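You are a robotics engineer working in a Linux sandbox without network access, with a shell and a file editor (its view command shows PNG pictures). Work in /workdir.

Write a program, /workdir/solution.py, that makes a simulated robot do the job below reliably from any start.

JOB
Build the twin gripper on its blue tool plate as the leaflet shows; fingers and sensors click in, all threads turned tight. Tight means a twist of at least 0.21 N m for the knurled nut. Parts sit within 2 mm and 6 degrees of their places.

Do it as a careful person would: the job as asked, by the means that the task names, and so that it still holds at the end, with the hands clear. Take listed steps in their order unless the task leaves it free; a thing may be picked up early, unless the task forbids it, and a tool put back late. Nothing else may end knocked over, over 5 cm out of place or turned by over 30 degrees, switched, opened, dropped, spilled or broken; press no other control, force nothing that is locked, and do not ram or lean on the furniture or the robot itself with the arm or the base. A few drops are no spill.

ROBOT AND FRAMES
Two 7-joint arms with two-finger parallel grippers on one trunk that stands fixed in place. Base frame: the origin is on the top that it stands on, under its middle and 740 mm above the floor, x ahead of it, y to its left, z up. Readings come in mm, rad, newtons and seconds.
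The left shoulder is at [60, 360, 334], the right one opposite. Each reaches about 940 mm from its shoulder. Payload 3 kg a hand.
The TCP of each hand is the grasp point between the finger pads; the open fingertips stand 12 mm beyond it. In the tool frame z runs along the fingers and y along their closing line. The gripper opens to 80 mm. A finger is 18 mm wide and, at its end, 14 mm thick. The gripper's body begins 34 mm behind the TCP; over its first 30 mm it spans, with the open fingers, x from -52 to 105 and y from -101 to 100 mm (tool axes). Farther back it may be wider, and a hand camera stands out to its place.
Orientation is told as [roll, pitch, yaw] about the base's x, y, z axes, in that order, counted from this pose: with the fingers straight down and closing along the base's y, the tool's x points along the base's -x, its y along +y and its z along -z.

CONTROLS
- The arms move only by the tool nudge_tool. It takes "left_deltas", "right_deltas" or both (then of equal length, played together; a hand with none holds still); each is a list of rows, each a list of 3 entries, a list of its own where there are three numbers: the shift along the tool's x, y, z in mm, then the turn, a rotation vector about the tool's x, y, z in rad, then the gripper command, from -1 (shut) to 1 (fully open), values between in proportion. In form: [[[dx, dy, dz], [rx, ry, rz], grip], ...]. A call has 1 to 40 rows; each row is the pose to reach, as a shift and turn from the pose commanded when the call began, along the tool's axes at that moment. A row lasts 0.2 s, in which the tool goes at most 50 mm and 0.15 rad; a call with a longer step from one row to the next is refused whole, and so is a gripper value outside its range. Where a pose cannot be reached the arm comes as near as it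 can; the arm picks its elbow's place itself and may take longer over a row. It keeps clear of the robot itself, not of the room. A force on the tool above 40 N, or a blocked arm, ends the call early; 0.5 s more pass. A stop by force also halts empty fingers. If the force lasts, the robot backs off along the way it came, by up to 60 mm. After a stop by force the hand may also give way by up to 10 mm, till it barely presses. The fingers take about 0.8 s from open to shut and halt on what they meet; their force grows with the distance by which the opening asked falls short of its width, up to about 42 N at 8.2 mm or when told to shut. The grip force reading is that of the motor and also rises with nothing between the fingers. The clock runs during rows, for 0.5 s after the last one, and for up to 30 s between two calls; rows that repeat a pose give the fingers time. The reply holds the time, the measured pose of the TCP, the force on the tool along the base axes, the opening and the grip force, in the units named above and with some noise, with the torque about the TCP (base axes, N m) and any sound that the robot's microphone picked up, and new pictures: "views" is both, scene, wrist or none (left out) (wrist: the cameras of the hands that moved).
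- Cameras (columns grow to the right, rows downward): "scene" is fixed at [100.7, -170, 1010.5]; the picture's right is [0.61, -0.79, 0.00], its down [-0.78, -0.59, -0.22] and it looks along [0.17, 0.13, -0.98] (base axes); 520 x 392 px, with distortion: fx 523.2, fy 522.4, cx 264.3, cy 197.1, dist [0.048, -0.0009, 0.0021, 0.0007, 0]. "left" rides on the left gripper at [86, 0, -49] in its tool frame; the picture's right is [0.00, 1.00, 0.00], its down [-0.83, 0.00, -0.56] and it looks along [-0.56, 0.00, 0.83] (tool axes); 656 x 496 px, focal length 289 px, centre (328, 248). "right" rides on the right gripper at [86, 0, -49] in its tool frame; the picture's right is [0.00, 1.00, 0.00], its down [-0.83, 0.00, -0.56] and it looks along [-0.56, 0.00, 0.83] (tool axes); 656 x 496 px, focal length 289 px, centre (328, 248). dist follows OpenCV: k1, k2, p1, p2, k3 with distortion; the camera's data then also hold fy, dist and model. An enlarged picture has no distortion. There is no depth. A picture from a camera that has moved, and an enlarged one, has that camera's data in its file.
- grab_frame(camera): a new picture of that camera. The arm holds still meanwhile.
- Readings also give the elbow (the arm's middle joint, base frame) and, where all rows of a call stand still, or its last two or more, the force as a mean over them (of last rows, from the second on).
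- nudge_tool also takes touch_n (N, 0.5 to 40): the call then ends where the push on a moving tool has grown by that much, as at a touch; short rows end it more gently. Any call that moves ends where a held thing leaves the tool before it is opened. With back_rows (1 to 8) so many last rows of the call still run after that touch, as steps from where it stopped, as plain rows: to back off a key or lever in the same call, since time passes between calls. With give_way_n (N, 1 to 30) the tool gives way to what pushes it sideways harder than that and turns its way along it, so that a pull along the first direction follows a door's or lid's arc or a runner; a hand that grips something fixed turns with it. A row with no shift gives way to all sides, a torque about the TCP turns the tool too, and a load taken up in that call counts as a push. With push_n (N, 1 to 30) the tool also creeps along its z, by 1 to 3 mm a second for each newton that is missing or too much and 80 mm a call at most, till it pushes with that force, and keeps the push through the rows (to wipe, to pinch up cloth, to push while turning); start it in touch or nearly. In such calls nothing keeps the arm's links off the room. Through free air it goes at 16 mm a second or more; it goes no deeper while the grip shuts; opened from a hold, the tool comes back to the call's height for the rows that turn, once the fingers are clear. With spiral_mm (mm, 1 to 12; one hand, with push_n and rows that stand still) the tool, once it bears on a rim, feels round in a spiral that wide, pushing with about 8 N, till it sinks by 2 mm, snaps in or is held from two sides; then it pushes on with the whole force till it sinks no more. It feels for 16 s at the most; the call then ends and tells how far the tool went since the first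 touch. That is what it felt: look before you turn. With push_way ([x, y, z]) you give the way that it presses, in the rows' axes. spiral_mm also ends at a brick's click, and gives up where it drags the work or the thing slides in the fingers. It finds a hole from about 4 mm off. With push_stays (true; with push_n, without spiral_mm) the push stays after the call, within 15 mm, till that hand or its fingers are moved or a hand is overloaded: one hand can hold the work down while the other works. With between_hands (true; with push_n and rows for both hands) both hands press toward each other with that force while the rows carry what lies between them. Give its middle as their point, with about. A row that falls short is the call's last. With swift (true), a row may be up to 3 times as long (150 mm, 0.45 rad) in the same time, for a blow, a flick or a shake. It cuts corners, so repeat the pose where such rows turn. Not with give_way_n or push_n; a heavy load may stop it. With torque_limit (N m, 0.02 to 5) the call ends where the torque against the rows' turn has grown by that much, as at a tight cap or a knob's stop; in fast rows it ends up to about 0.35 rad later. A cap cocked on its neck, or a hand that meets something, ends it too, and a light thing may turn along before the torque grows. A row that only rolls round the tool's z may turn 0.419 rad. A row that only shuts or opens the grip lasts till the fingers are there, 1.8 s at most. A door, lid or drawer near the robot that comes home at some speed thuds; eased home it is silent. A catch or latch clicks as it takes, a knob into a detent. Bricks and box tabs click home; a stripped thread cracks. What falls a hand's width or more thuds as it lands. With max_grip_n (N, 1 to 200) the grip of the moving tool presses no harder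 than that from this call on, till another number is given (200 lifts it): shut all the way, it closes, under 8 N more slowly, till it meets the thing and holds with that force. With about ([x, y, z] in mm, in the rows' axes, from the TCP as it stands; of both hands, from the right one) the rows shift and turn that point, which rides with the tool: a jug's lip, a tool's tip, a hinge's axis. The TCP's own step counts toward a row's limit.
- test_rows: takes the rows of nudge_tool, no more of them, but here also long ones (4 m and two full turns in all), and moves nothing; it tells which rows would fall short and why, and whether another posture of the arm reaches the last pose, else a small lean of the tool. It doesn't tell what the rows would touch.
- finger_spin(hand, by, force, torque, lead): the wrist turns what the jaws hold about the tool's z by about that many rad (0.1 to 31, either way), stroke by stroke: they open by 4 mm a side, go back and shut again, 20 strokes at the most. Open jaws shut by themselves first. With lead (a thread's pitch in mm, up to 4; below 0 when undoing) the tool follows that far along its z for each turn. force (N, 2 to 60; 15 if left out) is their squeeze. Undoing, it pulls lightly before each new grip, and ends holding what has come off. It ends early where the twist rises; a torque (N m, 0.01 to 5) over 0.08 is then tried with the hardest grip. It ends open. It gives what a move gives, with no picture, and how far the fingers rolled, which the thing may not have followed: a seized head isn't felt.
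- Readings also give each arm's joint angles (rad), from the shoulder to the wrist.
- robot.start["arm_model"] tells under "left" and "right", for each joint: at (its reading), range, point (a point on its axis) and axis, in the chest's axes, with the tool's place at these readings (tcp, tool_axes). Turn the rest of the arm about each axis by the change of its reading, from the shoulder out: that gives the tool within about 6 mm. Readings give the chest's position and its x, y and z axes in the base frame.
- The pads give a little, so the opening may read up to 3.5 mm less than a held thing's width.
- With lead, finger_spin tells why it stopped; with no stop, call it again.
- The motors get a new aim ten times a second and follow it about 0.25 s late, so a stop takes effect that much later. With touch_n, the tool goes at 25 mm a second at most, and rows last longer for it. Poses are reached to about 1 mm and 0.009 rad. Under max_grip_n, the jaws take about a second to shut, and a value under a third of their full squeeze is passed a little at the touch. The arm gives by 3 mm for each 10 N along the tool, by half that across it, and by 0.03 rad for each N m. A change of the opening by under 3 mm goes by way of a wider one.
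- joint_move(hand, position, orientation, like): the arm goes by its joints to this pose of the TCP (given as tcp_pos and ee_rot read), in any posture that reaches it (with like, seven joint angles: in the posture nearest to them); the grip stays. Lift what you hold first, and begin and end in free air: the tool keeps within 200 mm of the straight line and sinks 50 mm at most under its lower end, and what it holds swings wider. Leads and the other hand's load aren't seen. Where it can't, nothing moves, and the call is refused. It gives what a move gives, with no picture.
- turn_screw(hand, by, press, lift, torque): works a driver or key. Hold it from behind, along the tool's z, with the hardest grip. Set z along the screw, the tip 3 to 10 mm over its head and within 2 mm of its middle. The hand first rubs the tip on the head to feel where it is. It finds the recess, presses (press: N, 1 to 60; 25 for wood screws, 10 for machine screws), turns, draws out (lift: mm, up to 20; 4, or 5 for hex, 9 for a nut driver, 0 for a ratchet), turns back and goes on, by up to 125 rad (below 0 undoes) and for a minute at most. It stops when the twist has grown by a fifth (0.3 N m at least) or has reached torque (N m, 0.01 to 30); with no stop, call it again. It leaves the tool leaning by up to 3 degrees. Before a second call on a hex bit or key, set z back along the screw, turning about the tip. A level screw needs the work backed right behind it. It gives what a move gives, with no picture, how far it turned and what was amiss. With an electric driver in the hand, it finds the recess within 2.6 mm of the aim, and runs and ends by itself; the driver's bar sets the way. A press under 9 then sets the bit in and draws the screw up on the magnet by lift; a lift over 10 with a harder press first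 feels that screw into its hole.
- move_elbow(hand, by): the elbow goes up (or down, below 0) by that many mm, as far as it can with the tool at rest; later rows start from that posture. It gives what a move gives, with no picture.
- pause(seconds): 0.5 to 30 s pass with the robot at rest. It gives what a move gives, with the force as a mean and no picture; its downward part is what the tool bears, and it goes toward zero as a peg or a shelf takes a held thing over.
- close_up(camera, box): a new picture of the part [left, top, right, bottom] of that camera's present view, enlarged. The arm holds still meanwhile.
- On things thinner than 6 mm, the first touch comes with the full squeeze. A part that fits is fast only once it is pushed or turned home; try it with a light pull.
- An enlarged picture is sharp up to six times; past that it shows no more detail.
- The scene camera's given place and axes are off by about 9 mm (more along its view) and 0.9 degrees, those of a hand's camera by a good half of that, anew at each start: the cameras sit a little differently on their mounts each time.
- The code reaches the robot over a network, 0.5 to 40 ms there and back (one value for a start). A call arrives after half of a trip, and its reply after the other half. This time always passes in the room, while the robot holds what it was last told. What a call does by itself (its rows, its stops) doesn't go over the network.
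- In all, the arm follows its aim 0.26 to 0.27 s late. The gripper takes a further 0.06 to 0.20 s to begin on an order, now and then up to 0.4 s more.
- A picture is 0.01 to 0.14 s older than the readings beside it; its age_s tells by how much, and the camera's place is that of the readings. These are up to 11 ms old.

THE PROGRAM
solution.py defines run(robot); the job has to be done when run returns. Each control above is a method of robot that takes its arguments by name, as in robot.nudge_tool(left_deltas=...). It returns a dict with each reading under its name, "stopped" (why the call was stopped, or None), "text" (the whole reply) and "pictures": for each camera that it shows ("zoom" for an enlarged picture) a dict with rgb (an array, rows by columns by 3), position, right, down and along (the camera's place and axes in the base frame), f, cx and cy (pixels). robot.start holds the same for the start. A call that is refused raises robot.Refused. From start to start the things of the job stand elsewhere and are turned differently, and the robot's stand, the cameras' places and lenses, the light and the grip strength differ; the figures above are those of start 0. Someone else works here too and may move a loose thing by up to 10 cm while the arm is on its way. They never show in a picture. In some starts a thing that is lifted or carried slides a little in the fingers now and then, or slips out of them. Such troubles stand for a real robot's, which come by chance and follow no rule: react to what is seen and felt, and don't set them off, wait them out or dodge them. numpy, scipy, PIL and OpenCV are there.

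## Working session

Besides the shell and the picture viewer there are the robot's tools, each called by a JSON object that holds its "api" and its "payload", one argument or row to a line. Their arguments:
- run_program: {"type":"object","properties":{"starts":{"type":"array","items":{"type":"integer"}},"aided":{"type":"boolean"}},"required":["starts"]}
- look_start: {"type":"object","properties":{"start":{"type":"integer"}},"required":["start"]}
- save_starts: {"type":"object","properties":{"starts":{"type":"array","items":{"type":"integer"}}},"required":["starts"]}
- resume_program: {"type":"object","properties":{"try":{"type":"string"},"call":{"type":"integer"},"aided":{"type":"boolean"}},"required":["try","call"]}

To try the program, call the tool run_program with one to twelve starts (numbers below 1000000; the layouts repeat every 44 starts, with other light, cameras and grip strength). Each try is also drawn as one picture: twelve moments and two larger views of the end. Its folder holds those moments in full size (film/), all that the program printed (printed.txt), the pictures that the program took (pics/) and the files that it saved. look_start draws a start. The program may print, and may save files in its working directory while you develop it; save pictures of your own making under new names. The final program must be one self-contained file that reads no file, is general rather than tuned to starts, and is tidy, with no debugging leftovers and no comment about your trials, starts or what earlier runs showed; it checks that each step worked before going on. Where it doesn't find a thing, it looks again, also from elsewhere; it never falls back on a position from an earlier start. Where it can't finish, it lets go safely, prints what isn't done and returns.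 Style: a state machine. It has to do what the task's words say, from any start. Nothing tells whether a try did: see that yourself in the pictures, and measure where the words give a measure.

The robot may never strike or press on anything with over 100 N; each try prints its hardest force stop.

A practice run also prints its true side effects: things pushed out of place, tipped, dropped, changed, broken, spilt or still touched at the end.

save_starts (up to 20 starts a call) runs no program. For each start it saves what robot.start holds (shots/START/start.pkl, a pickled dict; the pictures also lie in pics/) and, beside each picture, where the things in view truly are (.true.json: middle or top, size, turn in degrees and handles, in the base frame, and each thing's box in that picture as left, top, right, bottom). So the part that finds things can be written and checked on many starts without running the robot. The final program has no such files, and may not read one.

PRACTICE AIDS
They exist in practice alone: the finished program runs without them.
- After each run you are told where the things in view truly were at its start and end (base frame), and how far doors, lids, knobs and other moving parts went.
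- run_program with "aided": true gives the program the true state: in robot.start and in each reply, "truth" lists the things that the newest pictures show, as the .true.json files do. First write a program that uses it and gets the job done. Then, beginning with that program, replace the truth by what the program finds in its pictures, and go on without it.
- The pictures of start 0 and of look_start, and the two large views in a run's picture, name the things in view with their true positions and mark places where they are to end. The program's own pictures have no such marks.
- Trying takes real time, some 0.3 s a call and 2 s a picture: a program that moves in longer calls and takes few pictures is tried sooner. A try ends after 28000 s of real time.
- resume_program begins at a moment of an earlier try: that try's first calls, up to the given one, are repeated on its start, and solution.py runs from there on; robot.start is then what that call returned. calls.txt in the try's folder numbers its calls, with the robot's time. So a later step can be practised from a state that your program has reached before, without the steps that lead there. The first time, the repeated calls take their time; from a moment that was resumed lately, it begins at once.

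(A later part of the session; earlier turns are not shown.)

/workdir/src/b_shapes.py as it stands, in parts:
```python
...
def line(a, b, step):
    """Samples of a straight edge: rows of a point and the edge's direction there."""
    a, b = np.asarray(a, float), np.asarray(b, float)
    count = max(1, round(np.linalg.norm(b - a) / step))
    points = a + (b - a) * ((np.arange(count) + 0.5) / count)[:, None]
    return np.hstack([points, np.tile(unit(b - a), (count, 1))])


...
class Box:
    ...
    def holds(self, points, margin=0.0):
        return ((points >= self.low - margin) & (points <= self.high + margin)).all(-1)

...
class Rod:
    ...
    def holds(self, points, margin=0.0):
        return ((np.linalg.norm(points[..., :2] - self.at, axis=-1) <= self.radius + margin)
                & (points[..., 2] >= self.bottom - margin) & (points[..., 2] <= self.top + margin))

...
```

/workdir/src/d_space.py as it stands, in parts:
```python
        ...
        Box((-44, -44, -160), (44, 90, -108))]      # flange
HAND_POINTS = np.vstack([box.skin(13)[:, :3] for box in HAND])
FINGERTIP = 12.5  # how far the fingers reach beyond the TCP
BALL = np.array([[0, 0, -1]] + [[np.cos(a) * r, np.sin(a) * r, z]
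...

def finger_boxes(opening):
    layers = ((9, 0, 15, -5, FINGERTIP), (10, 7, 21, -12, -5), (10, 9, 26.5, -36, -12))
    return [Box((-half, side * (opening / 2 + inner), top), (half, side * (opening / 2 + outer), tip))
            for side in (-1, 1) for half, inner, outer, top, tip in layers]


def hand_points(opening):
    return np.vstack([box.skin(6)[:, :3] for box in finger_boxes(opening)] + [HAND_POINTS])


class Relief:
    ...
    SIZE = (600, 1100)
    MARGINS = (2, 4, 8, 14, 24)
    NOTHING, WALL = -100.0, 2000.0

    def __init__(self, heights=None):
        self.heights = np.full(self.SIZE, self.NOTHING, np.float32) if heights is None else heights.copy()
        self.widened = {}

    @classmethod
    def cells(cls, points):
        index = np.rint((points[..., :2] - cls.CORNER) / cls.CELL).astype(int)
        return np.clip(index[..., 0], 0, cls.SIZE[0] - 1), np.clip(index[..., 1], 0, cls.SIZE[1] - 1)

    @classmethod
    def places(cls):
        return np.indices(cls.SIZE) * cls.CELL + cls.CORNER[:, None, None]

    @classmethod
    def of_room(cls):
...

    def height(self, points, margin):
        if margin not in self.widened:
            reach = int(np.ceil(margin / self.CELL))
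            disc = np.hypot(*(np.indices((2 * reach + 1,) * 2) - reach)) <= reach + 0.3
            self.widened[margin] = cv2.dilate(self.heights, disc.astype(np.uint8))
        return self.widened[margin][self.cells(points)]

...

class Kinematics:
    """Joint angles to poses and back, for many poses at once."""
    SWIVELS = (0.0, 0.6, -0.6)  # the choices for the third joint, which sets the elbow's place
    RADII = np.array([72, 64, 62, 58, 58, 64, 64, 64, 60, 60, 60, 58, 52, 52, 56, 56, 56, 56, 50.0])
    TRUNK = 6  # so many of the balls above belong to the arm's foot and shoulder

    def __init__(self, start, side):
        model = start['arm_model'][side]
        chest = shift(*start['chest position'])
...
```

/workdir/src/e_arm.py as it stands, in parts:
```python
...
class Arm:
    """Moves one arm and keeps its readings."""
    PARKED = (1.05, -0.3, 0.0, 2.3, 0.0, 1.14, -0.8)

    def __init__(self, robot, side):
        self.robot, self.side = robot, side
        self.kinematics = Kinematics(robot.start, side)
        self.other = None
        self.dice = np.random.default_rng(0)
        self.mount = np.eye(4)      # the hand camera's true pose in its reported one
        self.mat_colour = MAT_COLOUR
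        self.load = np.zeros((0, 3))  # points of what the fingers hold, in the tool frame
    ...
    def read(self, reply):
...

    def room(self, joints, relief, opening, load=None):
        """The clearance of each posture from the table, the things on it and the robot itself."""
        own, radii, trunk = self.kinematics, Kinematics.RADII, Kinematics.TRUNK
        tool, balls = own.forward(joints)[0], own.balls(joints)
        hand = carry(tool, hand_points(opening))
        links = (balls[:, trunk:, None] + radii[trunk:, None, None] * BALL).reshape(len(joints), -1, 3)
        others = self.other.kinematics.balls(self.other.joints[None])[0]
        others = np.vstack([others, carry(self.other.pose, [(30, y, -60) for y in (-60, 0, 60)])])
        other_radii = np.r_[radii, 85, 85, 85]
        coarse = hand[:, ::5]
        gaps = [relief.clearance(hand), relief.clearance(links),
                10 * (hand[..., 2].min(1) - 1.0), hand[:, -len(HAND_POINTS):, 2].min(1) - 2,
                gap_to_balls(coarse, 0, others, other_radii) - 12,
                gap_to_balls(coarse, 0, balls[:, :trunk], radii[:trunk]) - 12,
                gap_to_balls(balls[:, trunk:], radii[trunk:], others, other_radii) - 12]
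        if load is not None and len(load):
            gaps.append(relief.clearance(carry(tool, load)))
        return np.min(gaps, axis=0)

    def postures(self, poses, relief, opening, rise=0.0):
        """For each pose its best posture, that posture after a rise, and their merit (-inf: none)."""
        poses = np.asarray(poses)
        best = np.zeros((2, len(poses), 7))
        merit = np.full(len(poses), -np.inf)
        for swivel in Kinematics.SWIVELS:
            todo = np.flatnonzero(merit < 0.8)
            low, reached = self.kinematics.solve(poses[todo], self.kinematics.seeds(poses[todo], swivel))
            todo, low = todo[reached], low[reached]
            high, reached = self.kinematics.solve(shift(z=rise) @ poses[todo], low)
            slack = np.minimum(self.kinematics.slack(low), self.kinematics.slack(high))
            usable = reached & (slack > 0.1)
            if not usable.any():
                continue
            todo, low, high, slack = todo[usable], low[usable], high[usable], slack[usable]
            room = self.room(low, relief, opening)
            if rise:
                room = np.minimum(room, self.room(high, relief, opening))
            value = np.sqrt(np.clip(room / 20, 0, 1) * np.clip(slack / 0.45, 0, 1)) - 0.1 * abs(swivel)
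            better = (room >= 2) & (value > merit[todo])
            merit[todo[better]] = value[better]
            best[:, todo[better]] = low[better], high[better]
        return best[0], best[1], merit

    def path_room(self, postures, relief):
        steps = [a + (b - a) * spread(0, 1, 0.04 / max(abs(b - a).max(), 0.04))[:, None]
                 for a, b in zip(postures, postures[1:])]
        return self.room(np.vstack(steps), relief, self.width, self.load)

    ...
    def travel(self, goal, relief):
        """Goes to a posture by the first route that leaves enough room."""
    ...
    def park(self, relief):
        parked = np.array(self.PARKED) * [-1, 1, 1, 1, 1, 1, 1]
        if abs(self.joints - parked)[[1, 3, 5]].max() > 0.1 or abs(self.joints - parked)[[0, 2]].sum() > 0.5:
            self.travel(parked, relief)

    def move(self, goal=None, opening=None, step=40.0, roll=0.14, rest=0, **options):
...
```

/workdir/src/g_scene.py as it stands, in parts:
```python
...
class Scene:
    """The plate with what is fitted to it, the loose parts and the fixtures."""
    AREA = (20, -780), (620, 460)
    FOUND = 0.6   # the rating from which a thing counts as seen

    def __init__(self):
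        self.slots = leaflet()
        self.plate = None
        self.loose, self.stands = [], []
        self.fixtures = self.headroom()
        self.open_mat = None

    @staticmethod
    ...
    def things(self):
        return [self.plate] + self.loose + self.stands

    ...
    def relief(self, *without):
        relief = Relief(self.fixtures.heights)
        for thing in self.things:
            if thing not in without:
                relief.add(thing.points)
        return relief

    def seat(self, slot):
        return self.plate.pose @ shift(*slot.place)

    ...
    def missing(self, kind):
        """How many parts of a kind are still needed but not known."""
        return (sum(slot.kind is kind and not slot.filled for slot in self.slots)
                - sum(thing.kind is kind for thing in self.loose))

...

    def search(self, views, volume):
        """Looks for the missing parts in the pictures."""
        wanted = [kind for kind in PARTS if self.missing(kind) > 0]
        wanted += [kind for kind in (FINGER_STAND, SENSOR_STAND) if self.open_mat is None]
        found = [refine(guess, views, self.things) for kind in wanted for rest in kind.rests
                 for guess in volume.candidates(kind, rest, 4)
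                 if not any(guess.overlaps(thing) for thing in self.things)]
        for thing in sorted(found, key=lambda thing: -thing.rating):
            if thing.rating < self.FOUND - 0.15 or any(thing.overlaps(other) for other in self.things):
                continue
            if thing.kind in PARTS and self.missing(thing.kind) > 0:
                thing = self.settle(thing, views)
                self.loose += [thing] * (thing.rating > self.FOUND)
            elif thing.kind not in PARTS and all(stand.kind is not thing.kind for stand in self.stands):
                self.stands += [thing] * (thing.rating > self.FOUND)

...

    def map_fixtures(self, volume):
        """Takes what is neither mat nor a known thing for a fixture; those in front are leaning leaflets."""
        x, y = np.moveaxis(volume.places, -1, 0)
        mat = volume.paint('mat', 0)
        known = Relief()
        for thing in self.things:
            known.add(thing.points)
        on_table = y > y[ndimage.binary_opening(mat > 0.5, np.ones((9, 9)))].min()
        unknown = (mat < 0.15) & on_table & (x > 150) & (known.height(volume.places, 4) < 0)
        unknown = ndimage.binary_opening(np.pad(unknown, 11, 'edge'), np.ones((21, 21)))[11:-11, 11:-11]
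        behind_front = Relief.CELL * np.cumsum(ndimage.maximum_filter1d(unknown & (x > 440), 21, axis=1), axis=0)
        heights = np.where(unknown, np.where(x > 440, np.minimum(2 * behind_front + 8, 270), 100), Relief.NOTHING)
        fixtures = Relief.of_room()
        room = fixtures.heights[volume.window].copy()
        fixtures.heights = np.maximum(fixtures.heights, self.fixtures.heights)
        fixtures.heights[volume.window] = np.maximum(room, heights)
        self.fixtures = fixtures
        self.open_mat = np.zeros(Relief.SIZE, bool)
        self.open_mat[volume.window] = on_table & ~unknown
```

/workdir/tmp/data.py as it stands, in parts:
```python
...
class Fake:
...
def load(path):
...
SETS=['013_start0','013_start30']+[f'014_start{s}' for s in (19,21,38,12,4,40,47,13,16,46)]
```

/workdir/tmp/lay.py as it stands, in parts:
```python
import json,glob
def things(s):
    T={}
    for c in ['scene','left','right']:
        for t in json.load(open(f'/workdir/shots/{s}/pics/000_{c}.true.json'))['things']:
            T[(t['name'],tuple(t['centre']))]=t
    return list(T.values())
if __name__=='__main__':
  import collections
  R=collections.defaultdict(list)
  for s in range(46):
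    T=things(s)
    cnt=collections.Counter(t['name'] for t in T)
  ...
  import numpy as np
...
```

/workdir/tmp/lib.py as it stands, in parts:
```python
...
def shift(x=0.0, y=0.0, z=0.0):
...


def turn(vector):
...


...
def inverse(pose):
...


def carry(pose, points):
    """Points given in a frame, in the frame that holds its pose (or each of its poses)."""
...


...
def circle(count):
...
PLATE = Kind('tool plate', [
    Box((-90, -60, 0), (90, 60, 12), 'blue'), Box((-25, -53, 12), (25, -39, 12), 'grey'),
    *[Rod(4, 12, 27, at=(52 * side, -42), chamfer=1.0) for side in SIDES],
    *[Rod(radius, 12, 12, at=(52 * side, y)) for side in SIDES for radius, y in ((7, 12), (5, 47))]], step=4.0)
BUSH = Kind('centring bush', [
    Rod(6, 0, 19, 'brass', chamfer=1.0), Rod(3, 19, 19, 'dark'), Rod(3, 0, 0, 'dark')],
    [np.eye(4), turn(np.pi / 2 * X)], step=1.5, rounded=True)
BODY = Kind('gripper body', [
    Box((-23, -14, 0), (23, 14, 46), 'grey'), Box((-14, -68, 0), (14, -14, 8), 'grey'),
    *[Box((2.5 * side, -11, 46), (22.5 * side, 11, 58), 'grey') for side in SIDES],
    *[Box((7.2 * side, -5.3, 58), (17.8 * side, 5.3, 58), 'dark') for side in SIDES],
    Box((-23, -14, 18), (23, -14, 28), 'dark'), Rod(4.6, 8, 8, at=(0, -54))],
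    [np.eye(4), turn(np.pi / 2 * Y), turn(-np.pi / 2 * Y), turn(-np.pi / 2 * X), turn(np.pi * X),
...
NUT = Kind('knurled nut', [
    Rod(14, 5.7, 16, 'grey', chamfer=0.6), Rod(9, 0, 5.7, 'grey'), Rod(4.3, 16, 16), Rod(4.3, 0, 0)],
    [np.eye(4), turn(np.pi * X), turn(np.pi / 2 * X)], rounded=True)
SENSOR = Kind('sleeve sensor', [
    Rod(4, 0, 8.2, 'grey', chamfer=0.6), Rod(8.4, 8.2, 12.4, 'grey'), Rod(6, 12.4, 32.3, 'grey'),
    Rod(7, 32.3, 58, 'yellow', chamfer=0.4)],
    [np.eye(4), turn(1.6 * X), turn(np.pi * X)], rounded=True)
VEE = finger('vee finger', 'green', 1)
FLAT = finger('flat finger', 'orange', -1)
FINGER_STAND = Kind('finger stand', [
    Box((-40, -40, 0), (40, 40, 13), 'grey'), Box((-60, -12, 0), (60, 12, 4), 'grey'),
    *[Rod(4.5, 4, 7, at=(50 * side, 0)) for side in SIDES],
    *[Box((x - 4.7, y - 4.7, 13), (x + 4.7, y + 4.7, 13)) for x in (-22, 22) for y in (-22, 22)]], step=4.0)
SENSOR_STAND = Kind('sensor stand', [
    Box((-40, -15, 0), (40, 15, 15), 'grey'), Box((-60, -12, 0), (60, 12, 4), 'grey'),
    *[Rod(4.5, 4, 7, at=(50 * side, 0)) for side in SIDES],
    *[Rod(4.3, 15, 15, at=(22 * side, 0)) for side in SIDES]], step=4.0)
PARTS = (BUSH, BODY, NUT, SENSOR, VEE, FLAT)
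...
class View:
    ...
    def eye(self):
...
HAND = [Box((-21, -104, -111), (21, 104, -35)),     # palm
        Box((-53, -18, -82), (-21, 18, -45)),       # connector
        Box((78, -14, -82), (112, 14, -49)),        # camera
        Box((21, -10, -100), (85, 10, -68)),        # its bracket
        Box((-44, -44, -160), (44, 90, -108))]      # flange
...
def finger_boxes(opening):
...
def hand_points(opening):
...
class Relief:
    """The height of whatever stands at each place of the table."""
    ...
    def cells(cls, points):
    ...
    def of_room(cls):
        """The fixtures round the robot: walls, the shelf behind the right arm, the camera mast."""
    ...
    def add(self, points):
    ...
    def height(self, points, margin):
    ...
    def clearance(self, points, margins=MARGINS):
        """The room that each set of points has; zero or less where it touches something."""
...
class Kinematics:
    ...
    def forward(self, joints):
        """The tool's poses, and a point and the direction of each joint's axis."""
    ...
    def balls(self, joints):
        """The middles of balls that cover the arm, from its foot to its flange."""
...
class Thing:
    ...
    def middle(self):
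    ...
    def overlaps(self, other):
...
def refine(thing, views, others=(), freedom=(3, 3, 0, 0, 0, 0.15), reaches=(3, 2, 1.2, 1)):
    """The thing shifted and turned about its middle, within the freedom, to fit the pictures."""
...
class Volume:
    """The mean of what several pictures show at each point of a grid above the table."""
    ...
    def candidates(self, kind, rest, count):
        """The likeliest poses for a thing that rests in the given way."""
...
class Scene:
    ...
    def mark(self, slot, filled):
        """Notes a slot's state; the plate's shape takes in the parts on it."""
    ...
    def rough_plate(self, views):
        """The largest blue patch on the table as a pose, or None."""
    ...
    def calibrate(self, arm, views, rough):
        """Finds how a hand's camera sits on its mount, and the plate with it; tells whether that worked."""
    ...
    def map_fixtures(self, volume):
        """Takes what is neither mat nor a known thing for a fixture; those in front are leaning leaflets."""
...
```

View /workdir/tmp/a.png

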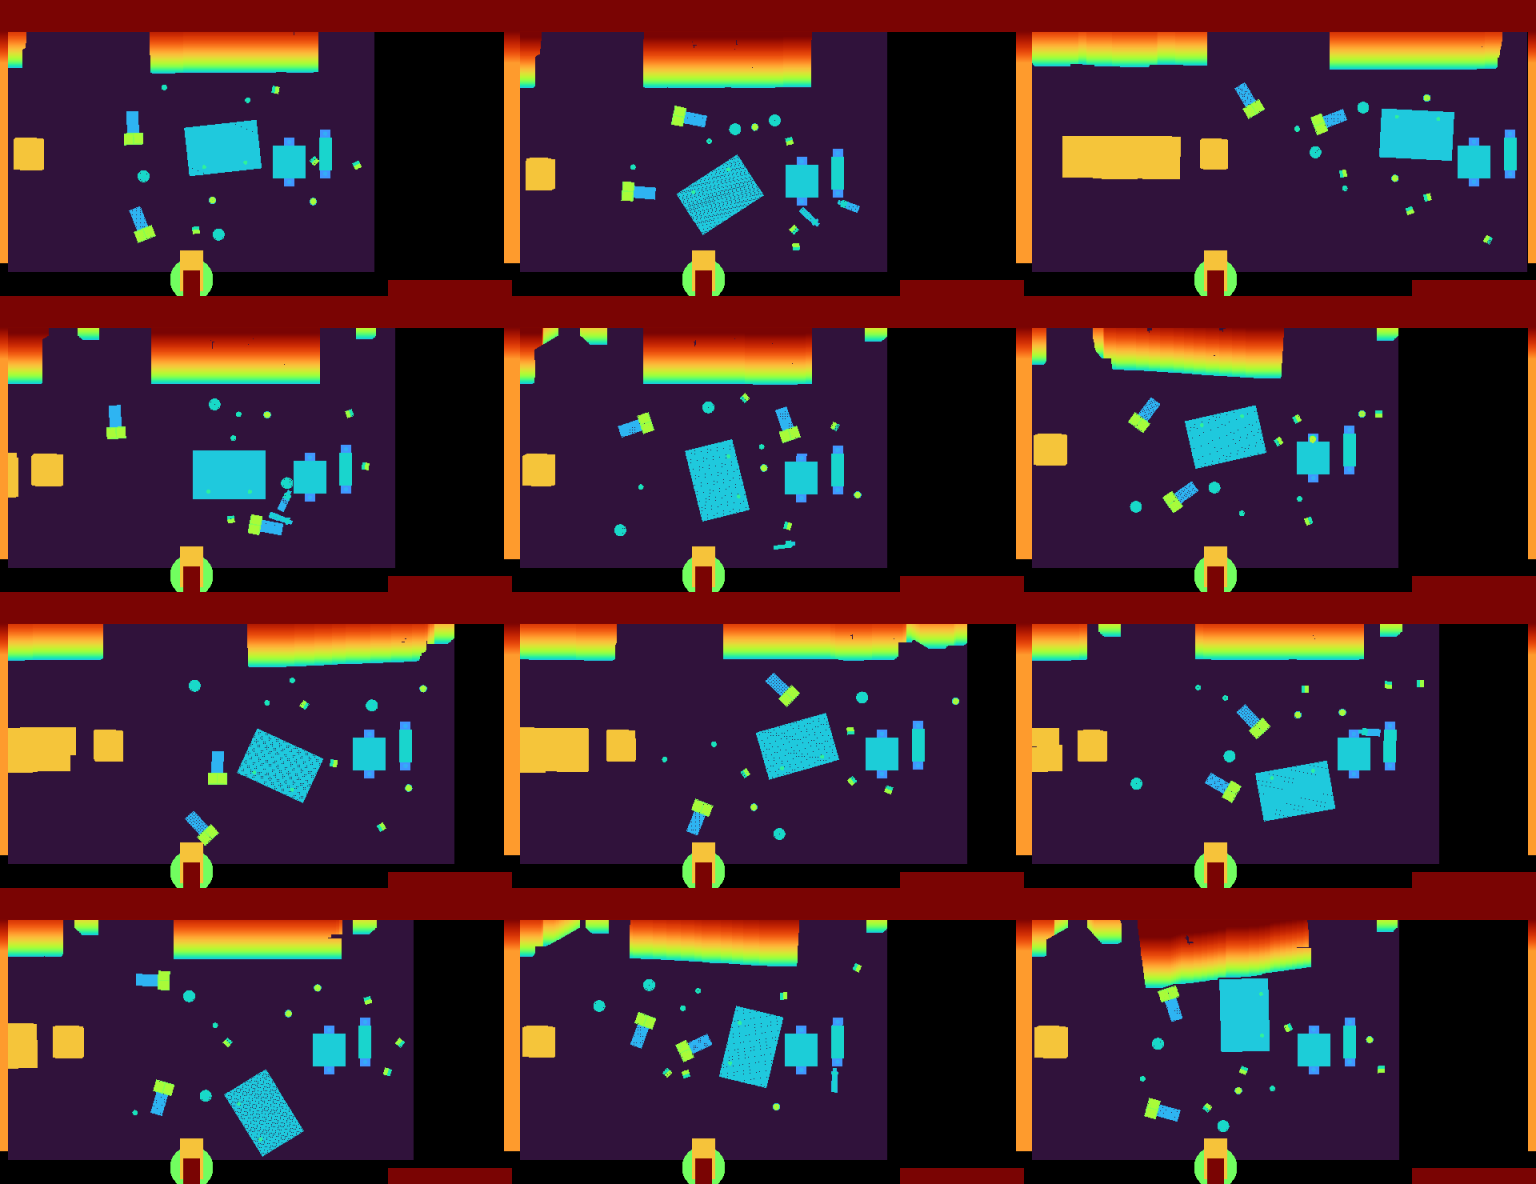

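```bash
cd /workdir
python - <<'EOF'
s=open('/workdir/src/g_scene.py').read()
a=s.index('    def search(self'); b=s.index('    def map_fixtures')
s=s[:a]+'''    def find_stands(self, volume):
        for kind in (FINGER_STAND, SENSOR_STAND):
            found = [refine(guess, volume.views, self.things) for guess in volume.candidates(kind, kind.rests[0], 4)]
            found = [stand for stand in found if stand.rating > self.FOUND
                     and not any(stand.overlaps(thing) for thing in self.things)]
            self.stands += sorted(found, key=lambda stand: -stand.rating)[:1]

    def search(self, volume):
        """Looks for the missing parts: plain ones on the table first, then also those on top of something."""
        found = []
        for heights, least in (((0,), self.PLAIN), ((6, 12), self.FOUND)):
            guesses = [guess for kind in PARTS if self.missing(kind) > 0 for height in heights
                       for rest in kind.rests for guess in volume.candidates(kind, shift(z=height) @ rest, 4)]
            found += [refine(guess, volume.views, self.things) for guess in guesses if self.has_room(guess)]
            for thing in sorted(found, key=lambda thing: -thing.rating):
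                if thing.rating > least - 0.15 and self.missing(thing.kind) > 0 and self.has_room(thing):
                    thing = self.settle(thing, volume.views)
                    self.loose += [thing] * (thing.rating > least)

    def has_room(self, thing):
        in_the_open = self.open_mat is None or self.open_mat[Relief.cells(thing.middle)]
        return in_the_open and not any(thing.overlaps(other) for other in self.things)

    def settle(self, thing, views):
        """The thing flat on the table, unless it fits the pictures clearly better raised or leaning."""
        flat = refine(Thing(thing.kind, shift(z=-thing.points[:, 2].min()) @ thing.pose), views, self.things)
        raised = refine(thing, views, self.things, (3, 3, 5, 0.1, 0.1, 0.15), (5, 3, 2, 1.2, 1))
        return raised if raised.rating > flat.rating + 0.04 and raised.points[:, 2].min() > -1.5 else flat

'''+s[b:]
s=s.replace('''    FOUND = 0.6   # the rating from which a thing counts as seen
''','''    FOUND, PLAIN = 0.6, 0.74  # the ratings from which a thing counts as seen, and as plainly seen
''')
s=s.replace('''    def seat(self, slot):''','''    def due(self):
        """The open slots of the leaflet's next step."""
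        step = min((slot.step for slot in self.slots if not slot.filled), default=None)
        return [slot for slot in self.slots if slot.step == step and not slot.filled]

    def seat(self, slot):''')
open('/workdir/src/g_scene.py','w').write(s)

s=open('/workdir/src/e_arm.py').read()
s=s.replace('''    PARKED = (1.05, -0.3, 0.0, 2.3, 0.0, 1.14, -0.8)
''','''    PARKED = np.array([-1.05, -0.3, 0.0, 2.3, 0.0, 1.14, -0.8])
''')
s=s.replace('''    def room(self, joints, relief, opening, load=None):''','''    def room(self, joints, relief, opening, other_joints=PARKED, load=()):''')
s=s.replace('''        others = self.other.kinematics.balls(self.other.joints[None])[0]
        others = np.vstack([others, carry(self.other.pose, [(30, y, -60) for y in (-60, 0, 60)])])
''','''        other = self.other.kinematics
        others = np.vstack([other.balls(other_joints[None])[0],
                            carry(other.forward(other_joints[None])[0][0], [(30, y, -60) for y in (-60, 0, 60)])])
''')
s=s.replace('''        if load is not None and len(load):''','''        if len(load):''')
s=s.replace('''relief, self.width, self.load)''','''relief, self.width, self.other.joints, self.load)''')
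s=s.replace('''        parked = np.array(self.PARKED) * [-1, 1, 1, 1, 1, 1, 1]
        if abs(self.joints - parked)[[1, 3, 5]].max() > 0.1 or abs(self.joints - parked)[[0, 2]].sum() > 0.5:
            self.travel(parked, relief)
''','''        off = abs(self.joints - self.PARKED)
        if off[[1, 3, 5]].max() > 0.1 or off[[0, 2]].sum() > 0.5:
            self.travel(self.PARKED, relief)
''')
s=s.replace('''            todo = np.flatnonzero(merit < 0.8)
''','''            todo = np.flatnonzero(merit < 0.8)
            if not len(todo):
                break
''')
s=s.replace('''            todo, low = todo[reached], low[reached]
''','''            todo, low = todo[reached], low[reached]
            if not len(todo):
                continue
''')
open('/workdir/src/e_arm.py','w').write(s)
EOF
cat > src/h_plan.py <<'EOF'


# ---------------------------------------------------------------- planning

@dataclass(eq=False)
class Grasp:
    pose: np.ndarray  # of the tool, in the part's frame
    width: float
    merit: float

    @property
    def from_above(self):
        return self.pose[2, 2] < -0.999


def finger_grips(side):
    return [((4 * side, 0, 31), Y, 16, 1.0), ((4 * side, 0, 44), Y, 16, 0.8), ((4 * side, 0, 42), X, 8, 0.6)]


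GRIPS = {  # a point between the pads, their closing line, the part's width there and a merit
    BUSH: [((0, 0, 15.5), X, 12, 1.0)],
    BODY: [((0, 0, 34), Y, 28, 1.0), ((0, 0, 34), X, 46, 0.9)],
    NUT: [((0, 0, 13), X, 28, 1.0)],
    SENSOR: [((0, 0, 42), X, 14, 1.0), ((0, 0, 50), X, 14, 0.8)],
    VEE: finger_grips(1), FLAT: finger_grips(-1)}


@functools.cache
def grasps(kind):
    """The ways to hold a part, from all round each closing line."""
    found = []
    for (point, axis, width, merit), sign, angle, (back, share) in itertools.product(
            GRIPS[kind], (1,) if kind.rounded else (1, -1), circle(48), ((7, 1.0), (9.5, 0.7))):
        frame = np.eye(4)
        frame[:3, :3] = np.c_[np.cross(sign * axis, -Z), sign * axis, -Z]
        pose = shift(*point) @ frame @ turn(angle * Y) @ shift(z=-back)
        points = carry(inverse(pose), kind.points)
        if not (any(box.holds(points, 3).any() for box in HAND)
                or any(box.holds(points).any() for box in finger_boxes(width + 0.5))):
            found.append(Grasp(pose, width, merit * share))
    return found


def spins(kind, pose):
    """The poses that are the same as the given one for a part of this kind."""
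    return [pose @ turn(angle * Z) for angle in circle(24 if kind.rounded else 1)]


@dataclass(eq=False)
class Pick:
    thing: Thing
    arm: Arm
    grasp: Grasp
    pose: np.ndarray   # the thing's, as the grasp sees it
    opening: float
    hover: np.ndarray  # the arm's posture above it
    merit: float


@dataclass(eq=False)
class Place:
    pose: np.ndarray   # where the part is to be
    hover: np.ndarray
    merit: float
    slot: Slot = None  # none for a place on the table
    stroke: float = 0.0  # how far a nut can be turned there in one go


class Planner:
    """Decides which part to take next, with which arm and grasp, and where to put it."""
    HOVER = 75.0     # above a part that is to be taken
    OVER_RIM = 25.0  # above the place that a part is carried to
    RELEASE = 7.0    # how far the fingers open to let go
    GOOD = 0.3

    def __init__(self, scene, arms):
        self.scene, self.arms = scene, arms

    def picks(self, thing, relief, from_above=False):
        """The best way to take a thing for each arm and grasp, the best first."""
        found = {}
        alone = Relief().add(thing.points)
        for width, (gap, share) in itertools.product({grip[2] for grip in GRIPS[thing.kind]}, ((13, 1.0), (8, 0.7))):
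            ways = [(grasp, pose) for grasp in grasps(thing.kind) for pose in spins(thing.kind, thing.pose)
                    if grasp.width == width and (grasp.from_above or not from_above)
                    and self.workable(pose @ grasp.pose, width + gap)]
            if thing.pose[2, 2] > 0.95:
                ways = [(grasp, pose) for grasp, pose in ways if grasp.pose[2, 2] < -0.9]
            tools = np.array([pose @ grasp.pose for grasp, pose in ways]).reshape(-1, 4, 4)
            clear = np.flatnonzero(alone.clearance(carry(tools, hand_points(width + 13)), (2,)) > 1)
            for arm in self.arms:
                _, hovers, merits = arm.postures(tools[clear], relief, width + gap, self.HOVER)
                for i, hover, merit in zip(clear, hovers, merits):
                    grasp, pose = ways[i]
                    merit = merit * share * grasp.merit * (1 - 0.02 * abs(hover[6] + 0.8))
                    if merit > (found[arm, grasp].merit if (arm, grasp) in found else 0):
                        found[arm, grasp] = Pick(thing, arm, grasp, pose, width + gap, hover, merit)
        return sorted(found.values(), key=lambda pick: -pick.merit)

    @staticmethod
    def workable(tool, opening):
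        """Whether the fingers close on the level and the hand stays off the table."""
        if abs(tool[2, 1]) > 0.12 or tool[2, 2] > -0.25:
            return False
        fingers, hand = (min((box.corners @ tool[2, :3]).min() for box in boxes) + tool[2, 3]
                         for boxes in (finger_boxes(opening), HAND))
        return fingers > 1.2 and hand > 4

    def fitting(self, arm, grasp, slot, relief):
        """The best way to put a held part into its slot, or None."""
        poses = np.array(spins(slot.kind, self.scene.seat(slot)))
        low, hovers, merits = arm.postures(poses @ grasp.pose, relief, grasp.width + self.RELEASE,
                                           slot.depth + self.OVER_RIM)
        strokes = np.zeros(len(poses))
        if slot.kind is NUT:
            merits, strokes = self.strokes(low, merits)
        best = merits.argmax()
        return Place(poses[best], hovers[best], merits[best], slot, strokes[best]) if merits[best] > 0 else None

    @staticmethod
    def strokes(postures, merits):
        """For each of a ring of postures the merit and the angle of a clockwise stroke from there."""
        pitch = 2 * np.pi / len(merits)
        joined = abs(postures - np.roll(postures, 1, axis=0)).max(1) < 1.5 * pitch
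        least, best, angles = merits, np.full(len(merits), -np.inf), np.zeros(len(merits))
        for steps in range(1, 7):
            least = np.where(np.roll(joined, steps - 1), np.minimum(least, np.roll(merits, steps)), -np.inf)
            value = least * (steps / 6) ** 0.8
            better = (value > best) & (steps > 1)
            best[better], angles[better] = value[better], steps * pitch
        return best, angles

    def spots(self, relief):
        """Free places on the mat, well apart, the roomiest first."""
        x, y = Relief.places()
        free = self.scene.open_mat & (relief.height(np.dstack([x, y]), 4) < 0)
        room = Relief.CELL * ndimage.distance_transform_edt(free)
        room[(x < 150) | (x > 480) | (np.hypot(x - 60, abs(y) - 360) < 200)] = 0
        spots = []
        while len(spots) < 12 and room.max() > 28:
            best = np.unravel_index(room.argmax(), room.shape)
            spots.append((x[best], y[best], room[best]))
            room[np.hypot(x - x[best], y - y[best]) < 80] = 0
        return spots

    def set_downs(self, arm, grasp, kind, rest, relief, spots):
        """For each spot the best way to set a held part down there, resting as given."""
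        rests = [pose for pose in spins(kind, rest) if self.workable(pose @ grasp.pose, grasp.width + 13)][:1]
        extent = np.linalg.norm(carry(rest, kind.points)[:, :2], axis=1).max()
        places = []
        for pose, (x, y, room) in itertools.product(rests, spots):
            if room > extent + 12:
                poses = np.array([shift(x, y) @ turn(yaw * Z) @ pose for yaw in circle(12)])
                _, hovers, merits = arm.postures(poses @ grasp.pose, relief, grasp.width + 13, self.HOVER)
                best = merits.argmax()
                places.append(Place(poses[best], hovers[best], merits[best] * min(1.0, 0.6 + room / 150)))
        return [place for place in places if place.merit > 0]

    def direct(self, thing, slots, relief):
        """The best way to take a part straight to one of the slots: its merit, a pick and a place."""
        best = 0.0, None, None
        for pick in self.picks(thing, relief, from_above=True):
            for slot in slots:
                if slot.kind is thing.kind and pick.merit > best[0]:
                    place = self.fitting(pick.arm, pick.grasp, slot, relief)
                    if place and pick.merit * place.merit > best[0]:
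                        best = pick.merit * place.merit, pick, place
        return best

    def transfers(self, thing, relief, rests):
        """Ways to take a thing and set it down elsewhere, the best first."""
        picks, spots = self.picks(thing, relief), self.spots(relief)
        for rest in rests:
            options = []
            for arm in self.arms:
                useful = [pick for pick in picks if pick.arm is arm and any(
                    self.workable(pose @ pick.grasp.pose, pick.grasp.width + 13) for pose in spins(thing.kind, rest))]
                options += [(pick.merit * place.merit, pick, place) for pick in useful[:4]
                            for place in self.set_downs(arm, pick.grasp, thing.kind, rest, relief, spots)]
            best = {}
            for option in sorted(options, key=lambda option: -option[0]):
                best.setdefault(tuple(option[2].pose[:2, 3] // 80), option)
            yield from list(best.values())[:8]

    def indirect(self, thing, slots, relief, stops):
        """The first move of a way to a slot with so many set-downs."""
        if stops == 0:
            return self.direct(thing, slots, relief)
        best = 0.0, None, None
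        rests = thing.kind.rests[:1] if stops == 1 else thing.kind.rests
        for merit, pick, place in itertools.islice(self.transfers(thing, relief, rests), 10):
            if merit > best[0]:
                merit *= min(1.0, 2 * self.indirect(Thing(thing.kind, place.pose), slots, relief, stops - 1)[0])
                best = max(best, (merit, pick, place), key=lambda option: option[0])
            if best[0] > self.GOOD / 2:
                break
        return best

    def next_move(self, slots):
        """A pick and a place that bring the job on, or None."""
        parts = [thing for thing in self.scene.loose if any(slot.kind is thing.kind for slot in slots)]
        best = 0.0, None, None
        for stops, share in enumerate((1.0, 0.4, 0.2)):
            for thing in parts:
                merit, pick, place = self.indirect(thing, slots, self.scene.relief(thing), stops)
                best = max(best, (share * merit, pick, place), key=lambda option: option[0])
            if best[0] > share * self.GOOD / 2:
                break
        return best if best[1] else None
EOF
cd tmp; cat > sim.py <<'EOF'
# planner-only simulation on the true layouts
from data import *
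from lay import things
def make(s):
    f=Fake(); f.start=pickle.load(open(f'/workdir/shots/{s}/start.pkl','rb')); arms=[Arm(f,x) for x in('left','right')]; arms[0].other,arms[1].other=arms[1],arms[0]
    T=things(s); S=Scene(); S.fixtures=Relief.of_room(); x,y=Relief.places()
    sl=[t['centre'] for t in T if t['name'] in('copper sleeve','aluminium sleeve')]
    lf=[t for t in T if t['name']=='leaflet']
    return arms,T,S,sl,lf
if __name__=='__main__':
  for s in range(44):
    arms,T,S,sl,lf=make(s); print(s,[c[:2] for c in sl],[(l['centre'],l['yaw'],l['size']) for l in lf],len(T))
EOF
python sim.py | cut -c1-220
```

```text
0 [[337.0, 385.0], [293.0, 385.0]] [([612.0, -107.0, 133.0], -90.0, [420.0, 193.0, 265.0])] 16
1 [] [([620.0, -120.0, 133.0], -90.0, [420.0, 193.0, 265.0])] 14
2 [] [([596.0, -32.0, 133.0], -89.0, [420.0, 193.0, 265.0])] 12
3 [] [([624.0, -160.0, 133.0], -90.0, [420.0, 193.0, 265.0])] 14
4 [[337.0, 185.0]] [([612.0, -349.0, 133.0], -88.0, [420.0, 193.0, 265.0])] 14
5 [[337.0, 385.0]] [([614.0, -64.0, 133.0], -89.0, [420.0, 193.0, 265.0])] 15
6 [] [([611.0, -130.0, 133.0], -90.0, [420.0, 193.0, 265.0])] 13
7 [] [([624.0, -60.0, 133.0], -90.0, [420.0, 193.0, 265.0])] 14
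8 [] [([599.0, -90.0, 133.0], -84.0, [420.0, 193.0, 265.0])] 13
9 [] [([612.0, -47.0, 133.0], -92.0, [420.0, 193.0, 265.0])] 14
10 [] [([624.0, -60.0, 133.0], -90.0, [420.0, 193.0, 265.0])] 14
11 [[337.0, 385.0], [293.0, 385.0]] [([603.0, -74.0, 133.0], -88.0, [420.0, 193.0, 265.0])] 16
12 [] [([598.0, 40.0, 133.0], -94.0, [420.0, 193.0, 265.0])] 14
13 [] [([617.0, -167.0, 133.0], -90.0, [420.0, 193.0, 265.0])] 14
14 [] [([618.0, -80.0, 133.0], -90.0, [420.0, 193.0, 265.0])] 14
15 [[337.0, 385.0], [337.0, 425.0]] [([611.0, -43.0, 133.0], -92.0, [420.0, 193.0, 265.0])] 16
16 [] [([607.0, -28.0, 133.0], -93.0, [420.0, 193.0, 265.0])] 14
17 [[337.0, 385.0], [293.0, 385.0]] [([611.0, 9.0, 133.0], -90.0, [420.0, 193.0, 265.0])] 16
18 [[337.0, 385.0]] [([613.0, -50.0, 133.0], -91.0, [420.0, 193.0, 265.0])] 14
19 [[337.0, -15.0], [337.0, 25.0]] [([624.0, 230.0, 133.0], -90.0, [420.0, 193.0, 265.0])] 16
20 [] [([594.0, -145.0, 133.0], -87.0, [420.0, 193.0, 265.0])] 13
21 [] [([574.0, -110.0, 133.0], -90.0, [420.0, 193.0, 265.0])] 14
22 [[337.0, 385.0], [337.0, 425.0], [293.0, 385.0], [293.0, 425.0]] [([608.0, -91.0, 133.0], -91.0, [420.0, 193.0, 265.0])] 16
23 [] [([605.0, -140.0, 133.0], -88.0, [420.0, 193.0, 265.0])] 14
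24 [] [([624.0, -60.0, 133.0], -90.0, [420.0, 193.0, 265.0])] 14
25 [] [([603.0, -139.0, 133.0], -87.0, [420.0, 193.0, 265.0])] 14
26 [] [([611.0, -69.0, 133.0], -88.0, [420.0, 193.0, 265.0])] 13
27 [[337.0, 385.0], [337.0, 425.0]] [([601.0, -12.0, 133.0], -94.0, [420.0, 193.0, 265.0])] 16
28 [] [([590.0, -86.0, 133.0], -89.0, [420.0, 193.0, 265.0])] 14
29 [] [([624.0, -60.0, 133.0], -90.0, [420.0, 193.0, 265.0])] 14
30 [] [([574.0, -60.0, 133.0], -90.0, [420.0, 193.0, 265.0])] 14
31 [[337.0, 385.0], [337.0, 425.0]] [([624.0, -60.0, 133.0], -90.0, [420.0, 193.0, 265.0])] 16
32 [] [([589.0, -52.0, 133.0], -91.0, [420.0, 193.0, 265.0])] 14
33 [[337.0, 385.0], [337.0, 425.0]] [([616.0, -62.0, 133.0], -88.0, [420.0, 193.0, 265.0])] 16
34 [] [([613.0, -41.0, 133.0], -89.0, [420.0, 193.0, 265.0])] 14
35 [[337.0, 385.0]] [([622.0, -150.0, 133.0], -90.0, [420.0, 193.0, 265.0])] 14
36 [] [([573.0, -57.0, 133.0], -90.0, [420.0, 193.0, 265.0])] 14
37 [] [([613.0, -202.0, 133.0], -89.0, [420.0, 193.0, 265.0])] 13
38 [[287.0, 385.0]] [([574.0, -60.0, 133.0], -90.0, [420.0, 193.0, 265.0])] 15
39 [[337.0, 385.0], [293.0, 385.0]] [([619.0, -15.0, 133.0], -89.0, [420.0, 193.0, 265.0])] 16
40 [[337.0, 185.0]] [([624.0, -260.0, 133.0], -90.0, [420.0, 193.0, 265.0])] 15
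41 [] [([619.0, -166.0, 133.0], -89.0, [420.0, 193.0, 265.0])] 14
42 [] [([611.0, -76.0, 133.0], -92.0, [420.0, 193.0, 265.0])] 13
43 [[337.0, 185.0]] [([624.0, -260.0, 133.0], -90.0, [420.0, 193.0, 265.0])] 15
```

```bash
cd /workdir/tmp; cat > mkscene.py <<'EOF'
from data import *
import gc,os
os.makedirs('scenes',exist_ok=True)
for path in (sys.argv[1:] or SETS):
    arms,views,T=load(path); t0=time.time(); S=Scene()
    vs=[v for v in views if v.tag=='survey']; rough=S.rough_plate(vs)
    ok={a:S.calibrate(a,[v for v in views if v.arm is a and v.tag!='park'],rough) for a in arms.values() if not ('19' in path and a.side=='left')}
    vs=[v for v in vs if ok.get(v.arm)]
    V=Volume(vs,*S.AREA); S.find_stands(V); S.search(V); S.map_fixtures(V)
    n=int(path.split('start')[1])%44
    print(path,len(S.loose),[round(t.rating,2) for t in S.loose if t.rating<.76],round(time.time()-t0))
    pickle.dump(dict(start={k:v for k,v in arms['left'].robot.start.items() if k!='pictures'},things=[(t.kind.name,t.pose) for t in S.things],heights=S.fixtures.heights,open_mat=S.open_mat),open(f'scenes/{n}.pkl','wb')); del V; gc.collect()
EOF
cat > sim.py <<'EOF'
# planner-only simulation on saved scenes
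from data import *
ALL={k.name:k for k in PARTS+(PLATE,FINGER_STAND,SENSOR_STAND)}
def make(n):
    d=pickle.load(open(f'/workdir/tmp/scenes/{n}.pkl','rb'))
    f=Fake(); f.start=d['start']; arms=[Arm(f,x) for x in('left','right')]; arms[0].other,arms[1].other=arms[1],arms[0]
    S=Scene(); S.fixtures=Relief(d['heights']); S.open_mat=d['open_mat']; T=[Thing(ALL[k],p) for k,p in d['things']]
    S.plate=T[0]; S.loose=[t for t in T if t.kind in PARTS]; S.stands=[t for t in T[1:] if t.kind not in PARTS]
    return arms,S
if __name__=='__main__':
  for n in sys.argv[1:]:
    arms,S=make(n); P=Planner(S,arms); out=[]; t0=time.time(); slow=0
    while S.due() and len(out)<24:
        t1=time.time(); m=P.next_move(S.due()); slow=max(slow,time.time()-t1)
        if not m:
            sl=S.due()[0]; th=min([t for t in S.loose if t.kind is sl.kind],key=lambda t:len(P.picks(t,S.relief(t))))
            out.append(f'STUCK({sl},picks {len(P.picks(th,S.relief(th)))} at {th.middle.round()})'); S.loose.remove(th); S.mark(sl,True); continue
        merit,pick,place=m; S.loose.remove(pick.thing); tilt=np.degrees(np.arccos(-np.clip((pick.pose@pick.grasp.pose)[2,2],-1,1)))
        out.append(f"{pick.arm.side[0]}{pick.thing.kind.name.split()[-1 if 'finger' not in pick.thing.kind.name else 0][:3]}{'' if place.slot else f'>set{tilt:.0f}'}:{pick.merit*100:.0f}/{place.merit*100:.0f}"+(f's{np.degrees(place.stroke):.0f}' if place.stroke else ''))
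        if place.slot: S.mark(place.slot,True)
        else: S.loose.append(Thing(pick.thing.kind,place.pose))
    print(n,f'{time.time()-t0:.0f}s/{slow:.0f}s',' '.join(out),flush=True)
EOF
(python mkscene.py 013_start0 013_start30 014_start19 014_start21 014_start38 014_start12 &  sleep 3; python mkscene.py 014_start4 014_start40 014_start47 014_start13 014_start16 014_start46; wait) && python sim.py 0 30
```

```text
013_start0 12 [0.76] 40
013_start30 12 [0.76, 0.75, 0.75, 0.66] 42
014_start19 12 [0.73, 0.73] 34
014_start21 12 [0.67] 32
014_start38 12 [0.73] 35
014_start12 12 [0.76] 28
014_start4 12 [0.75] 37
014_start40 12 [0.76, 0.75, 0.74] 39
014_start47 12 [0.72] 40
014_start13 12 [] 28
014_start16 12 [0.74, 0.67, 0.66] 41
014_start46 12 [] 27
Still running in the background as job /tmp/bash_jobs.1000/db09080cf776 (pid 3086).
```

```bash
sleep 45; cat /tmp/bash_jobs.1000/db09080cf776/stdout | tail -3; cat /tmp/bash_jobs.1000/db09080cf776/stderr; kill -- -$(cat /tmp/bash_jobs.1000/db09080cf776/pid); cd /workdir/tmp; cat > prof.py <<'EOF'
from sim import *
import cProfile,pstats
arms,S=make(0); P=Planner(S,arms)
pr=cProfile.Profile(); pr.enable(); m=P.next_move(S.due()); pr.disable()
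pstats.Stats(pr).sort_stats('cumtime').print_stats(18)
EOF
timeout 200 python prof.py | tail -26 | cut -c1-150
```

```text
014_start13 12 [] 28
014_start16 12 [0.74, 0.67, 0.66] 41
014_start46 12 [] 27
         1651964 function calls in 3.287 seconds

   Ordered by: cumulative time
   List reduced from 199 to 18 due to restriction <18>

   ncalls  tottime  percall  cumtime  percall filename:lineno(function)
        1    0.002    0.002    3.290    3.290 /workdir/tmp/lib.py:1300(next_move)
        2    0.000    0.000    3.275    1.638 /workdir/tmp/lib.py:1286(indirect)
        2    0.000    0.000    3.275    1.638 /workdir/tmp/lib.py:1260(direct)
       24    0.009    0.000    3.083    0.128 /workdir/tmp/lib.py:695(postures)
      144    0.020    0.000    2.131    0.015 /workdir/tmp/lib.py:675(room)
       16    0.000    0.000    1.760    0.110 /workdir/tmp/lib.py:1210(fitting)
        2    0.004    0.002    1.515    0.758 /workdir/tmp/lib.py:1180(picks)
      292    0.066    0.000    0.935    0.003 /workdir/tmp/lib.py:545(clearance)
      144    0.180    0.001    0.930    0.006 /workdir/tmp/lib.py:582(solve)
     1444    0.169    0.000    0.848    0.001 /workdir/tmp/lib.py:538(height)
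     1474    0.493    0.000    0.627    0.000 /workdir/tmp/lib.py:513(cells)
      148    0.003    0.000    0.601    0.004 /workdir/tmp/lib.py:497(hand_points)
      888    0.059    0.000    0.580    0.001 /workdir/tmp/lib.py:117(skin)
     2672    0.356    0.000    0.460    0.000 /workdir/tmp/lib.py:571(forward)
      432    0.305    0.001    0.370    0.001 /workdir/tmp/lib.py:637(gap_to_balls)
    15984    0.035    0.000    0.176    0.000 /workdir/tmp/lib.py:62(spread)
```

```bash
cd /workdir && python - <<'EOF'
s=open('src/d_space.py').read()
s=s.replace('''HAND_POINTS = np.vstack([box.skin(13)[:, :3] for box in HAND])
''','')
s=s.replace('''def finger_boxes(opening):''','''@functools.lru_cache(maxsize=64)
def finger_boxes(opening):''')
s=s.replace('''def hand_points(opening):
    return np.vstack([box.skin(6)[:, :3] for box in finger_boxes(opening)] + [HAND_POINTS])
''','''def shell(boxes, step):
    """Points on the boxes, but for their faces toward the wrist."""
    skin = np.vstack([box.skin(step) for box in boxes])
    return np.unique(skin[skin[:, 5] > -1, :3], axis=0)


HAND_POINTS = shell(HAND, 14)


@functools.lru_cache(maxsize=64)
def hand_points(opening):
    return np.vstack([shell(finger_boxes(opening), 9), HAND_POINTS])
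''')
a=s.index('    def height(self, points, margin)'); b=s.index('class Kinematics')
s=s[:a]+'''    def widen(self, margin):
        """The heights with everything made wider by the margin."""
        if margin not in self.widened:
            reach = int(np.ceil(margin / self.CELL))
            disc = np.hypot(*(np.indices((2 * reach + 1,) * 2) - reach)) <= reach + 0.3
            self.widened[margin] = cv2.dilate(self.heights, disc.astype(np.uint8))
        return self.widened[margin]

    def clearance(self, points, margins=MARGINS):
        """The room that each set of points has; zero or less where it touches something."""
        cells, heights = np.ravel_multi_index(self.cells(points), self.SIZE), points[..., 2].astype(np.float32)
        return np.max([np.minimum((heights - self.widen(margin).take(cells)).min(-1), margin)
                       for margin in margins], axis=0)


'''+s[b:]
s=s.replace('''        index = np.rint((points[..., :2] - cls.CORNER) / cls.CELL).astype(int)
        return np.clip(index[..., 0], 0, cls.SIZE[0] - 1), np.clip(index[..., 1], 0, cls.SIZE[1] - 1)
''','''        return tuple(np.clip((points[..., axis] - corner) / cls.CELL + 0.5, 0, size - 1).astype(int)
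                     for axis, (corner, size) in enumerate(zip(cls.CORNER, cls.SIZE)))
''')
s=s.replace('''    @classmethod
    def places(cls):''','''    @classmethod
    @functools.cache
    def places(cls):''')
open('src/d_space.py','w').write(s)
s=open('src/g_scene.py').read()
s=s.replace("(known.height(volume.places, 4) < 0)","(known.widen(4)[volume.window] < 0)")
open('src/g_scene.py','w').write(s)
s=open('src/e_arm.py').read()
s=s.replace('''        for swivel in Kinematics.SWIVELS:
            todo = np.flatnonzero(merit < 0.8)
''','''        hand_room = relief.clearance(carry(poses, hand_points(opening)))
        for swivel in Kinematics.SWIVELS:
            todo = np.flatnonzero((hand_room >= 2) & (merit < 0.85 * np.sqrt(np.clip(hand_room / 20, 0, 1))))
''')
s=s.replace('''            value = np.sqrt(np.clip(room / 20, 0, 1) * np.clip(slack / 0.45, 0, 1)) - 0.1 * abs(swivel)
''','''            value = np.sqrt(np.clip(room / 20, 0, 1) * np.clip(slack / 0.45, 0, 1)) * (1 - 0.15 * abs(swivel))
''')
s=s.replace('''        poses = np.asarray(poses)
        best = np.zeros''','''        poses = np.reshape(poses, (-1, 4, 4))
        best = np.zeros''')
s=s.replace("relief, self.width, self.other.joints","relief, round(self.width), self.other.joints")
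open('src/e_arm.py','w').write(s)
s=open('src/h_plan.py').read()
s=s.replace("(relief.height(np.dstack([x, y]), 4) < 0)","(relief.widen(4) < 0)")
s=s.replace("GOOD = 0.3","GOOD = 0.05      # a merit with which no better way is sought")
s=s.replace("self.GOOD / 2","self.GOOD")
s=s.replace('''            if best[0] > self.GOOD:
                break
        return best

    def next''','''            if best[0] > 4 * self.GOOD:
                break
        return best

    def next''')
open('src/h_plan.py','w').write(s)
EOF
cd tmp; sed -i 's/        if place.slot: S.mark/        if len(sys.argv)<3: print(out[-1],round(time.time()-t1,1),flush=True)\n        if place.slot: S.mark/' sim.py; timeout 100 python sim.py 0;  timeout 200 python sim.py 30
```

```text
lbus:57/42 0.8
rbus:30/38 0.2
rbod:88/84 1.1
rbod>set23:87/100 4.3
rbod:90/73 0.3
rnut:97/23s60 0.6
lnut>set23:43/100 5.3
lnut:88/27s75 0.3
lbus:51/38 0.7
rbus:22/33 0.3
lbod:87/81 1.3
rbod:89/74 0.4
lnut:39/26s60 1.1
lnut:31/26s60 0.4
```

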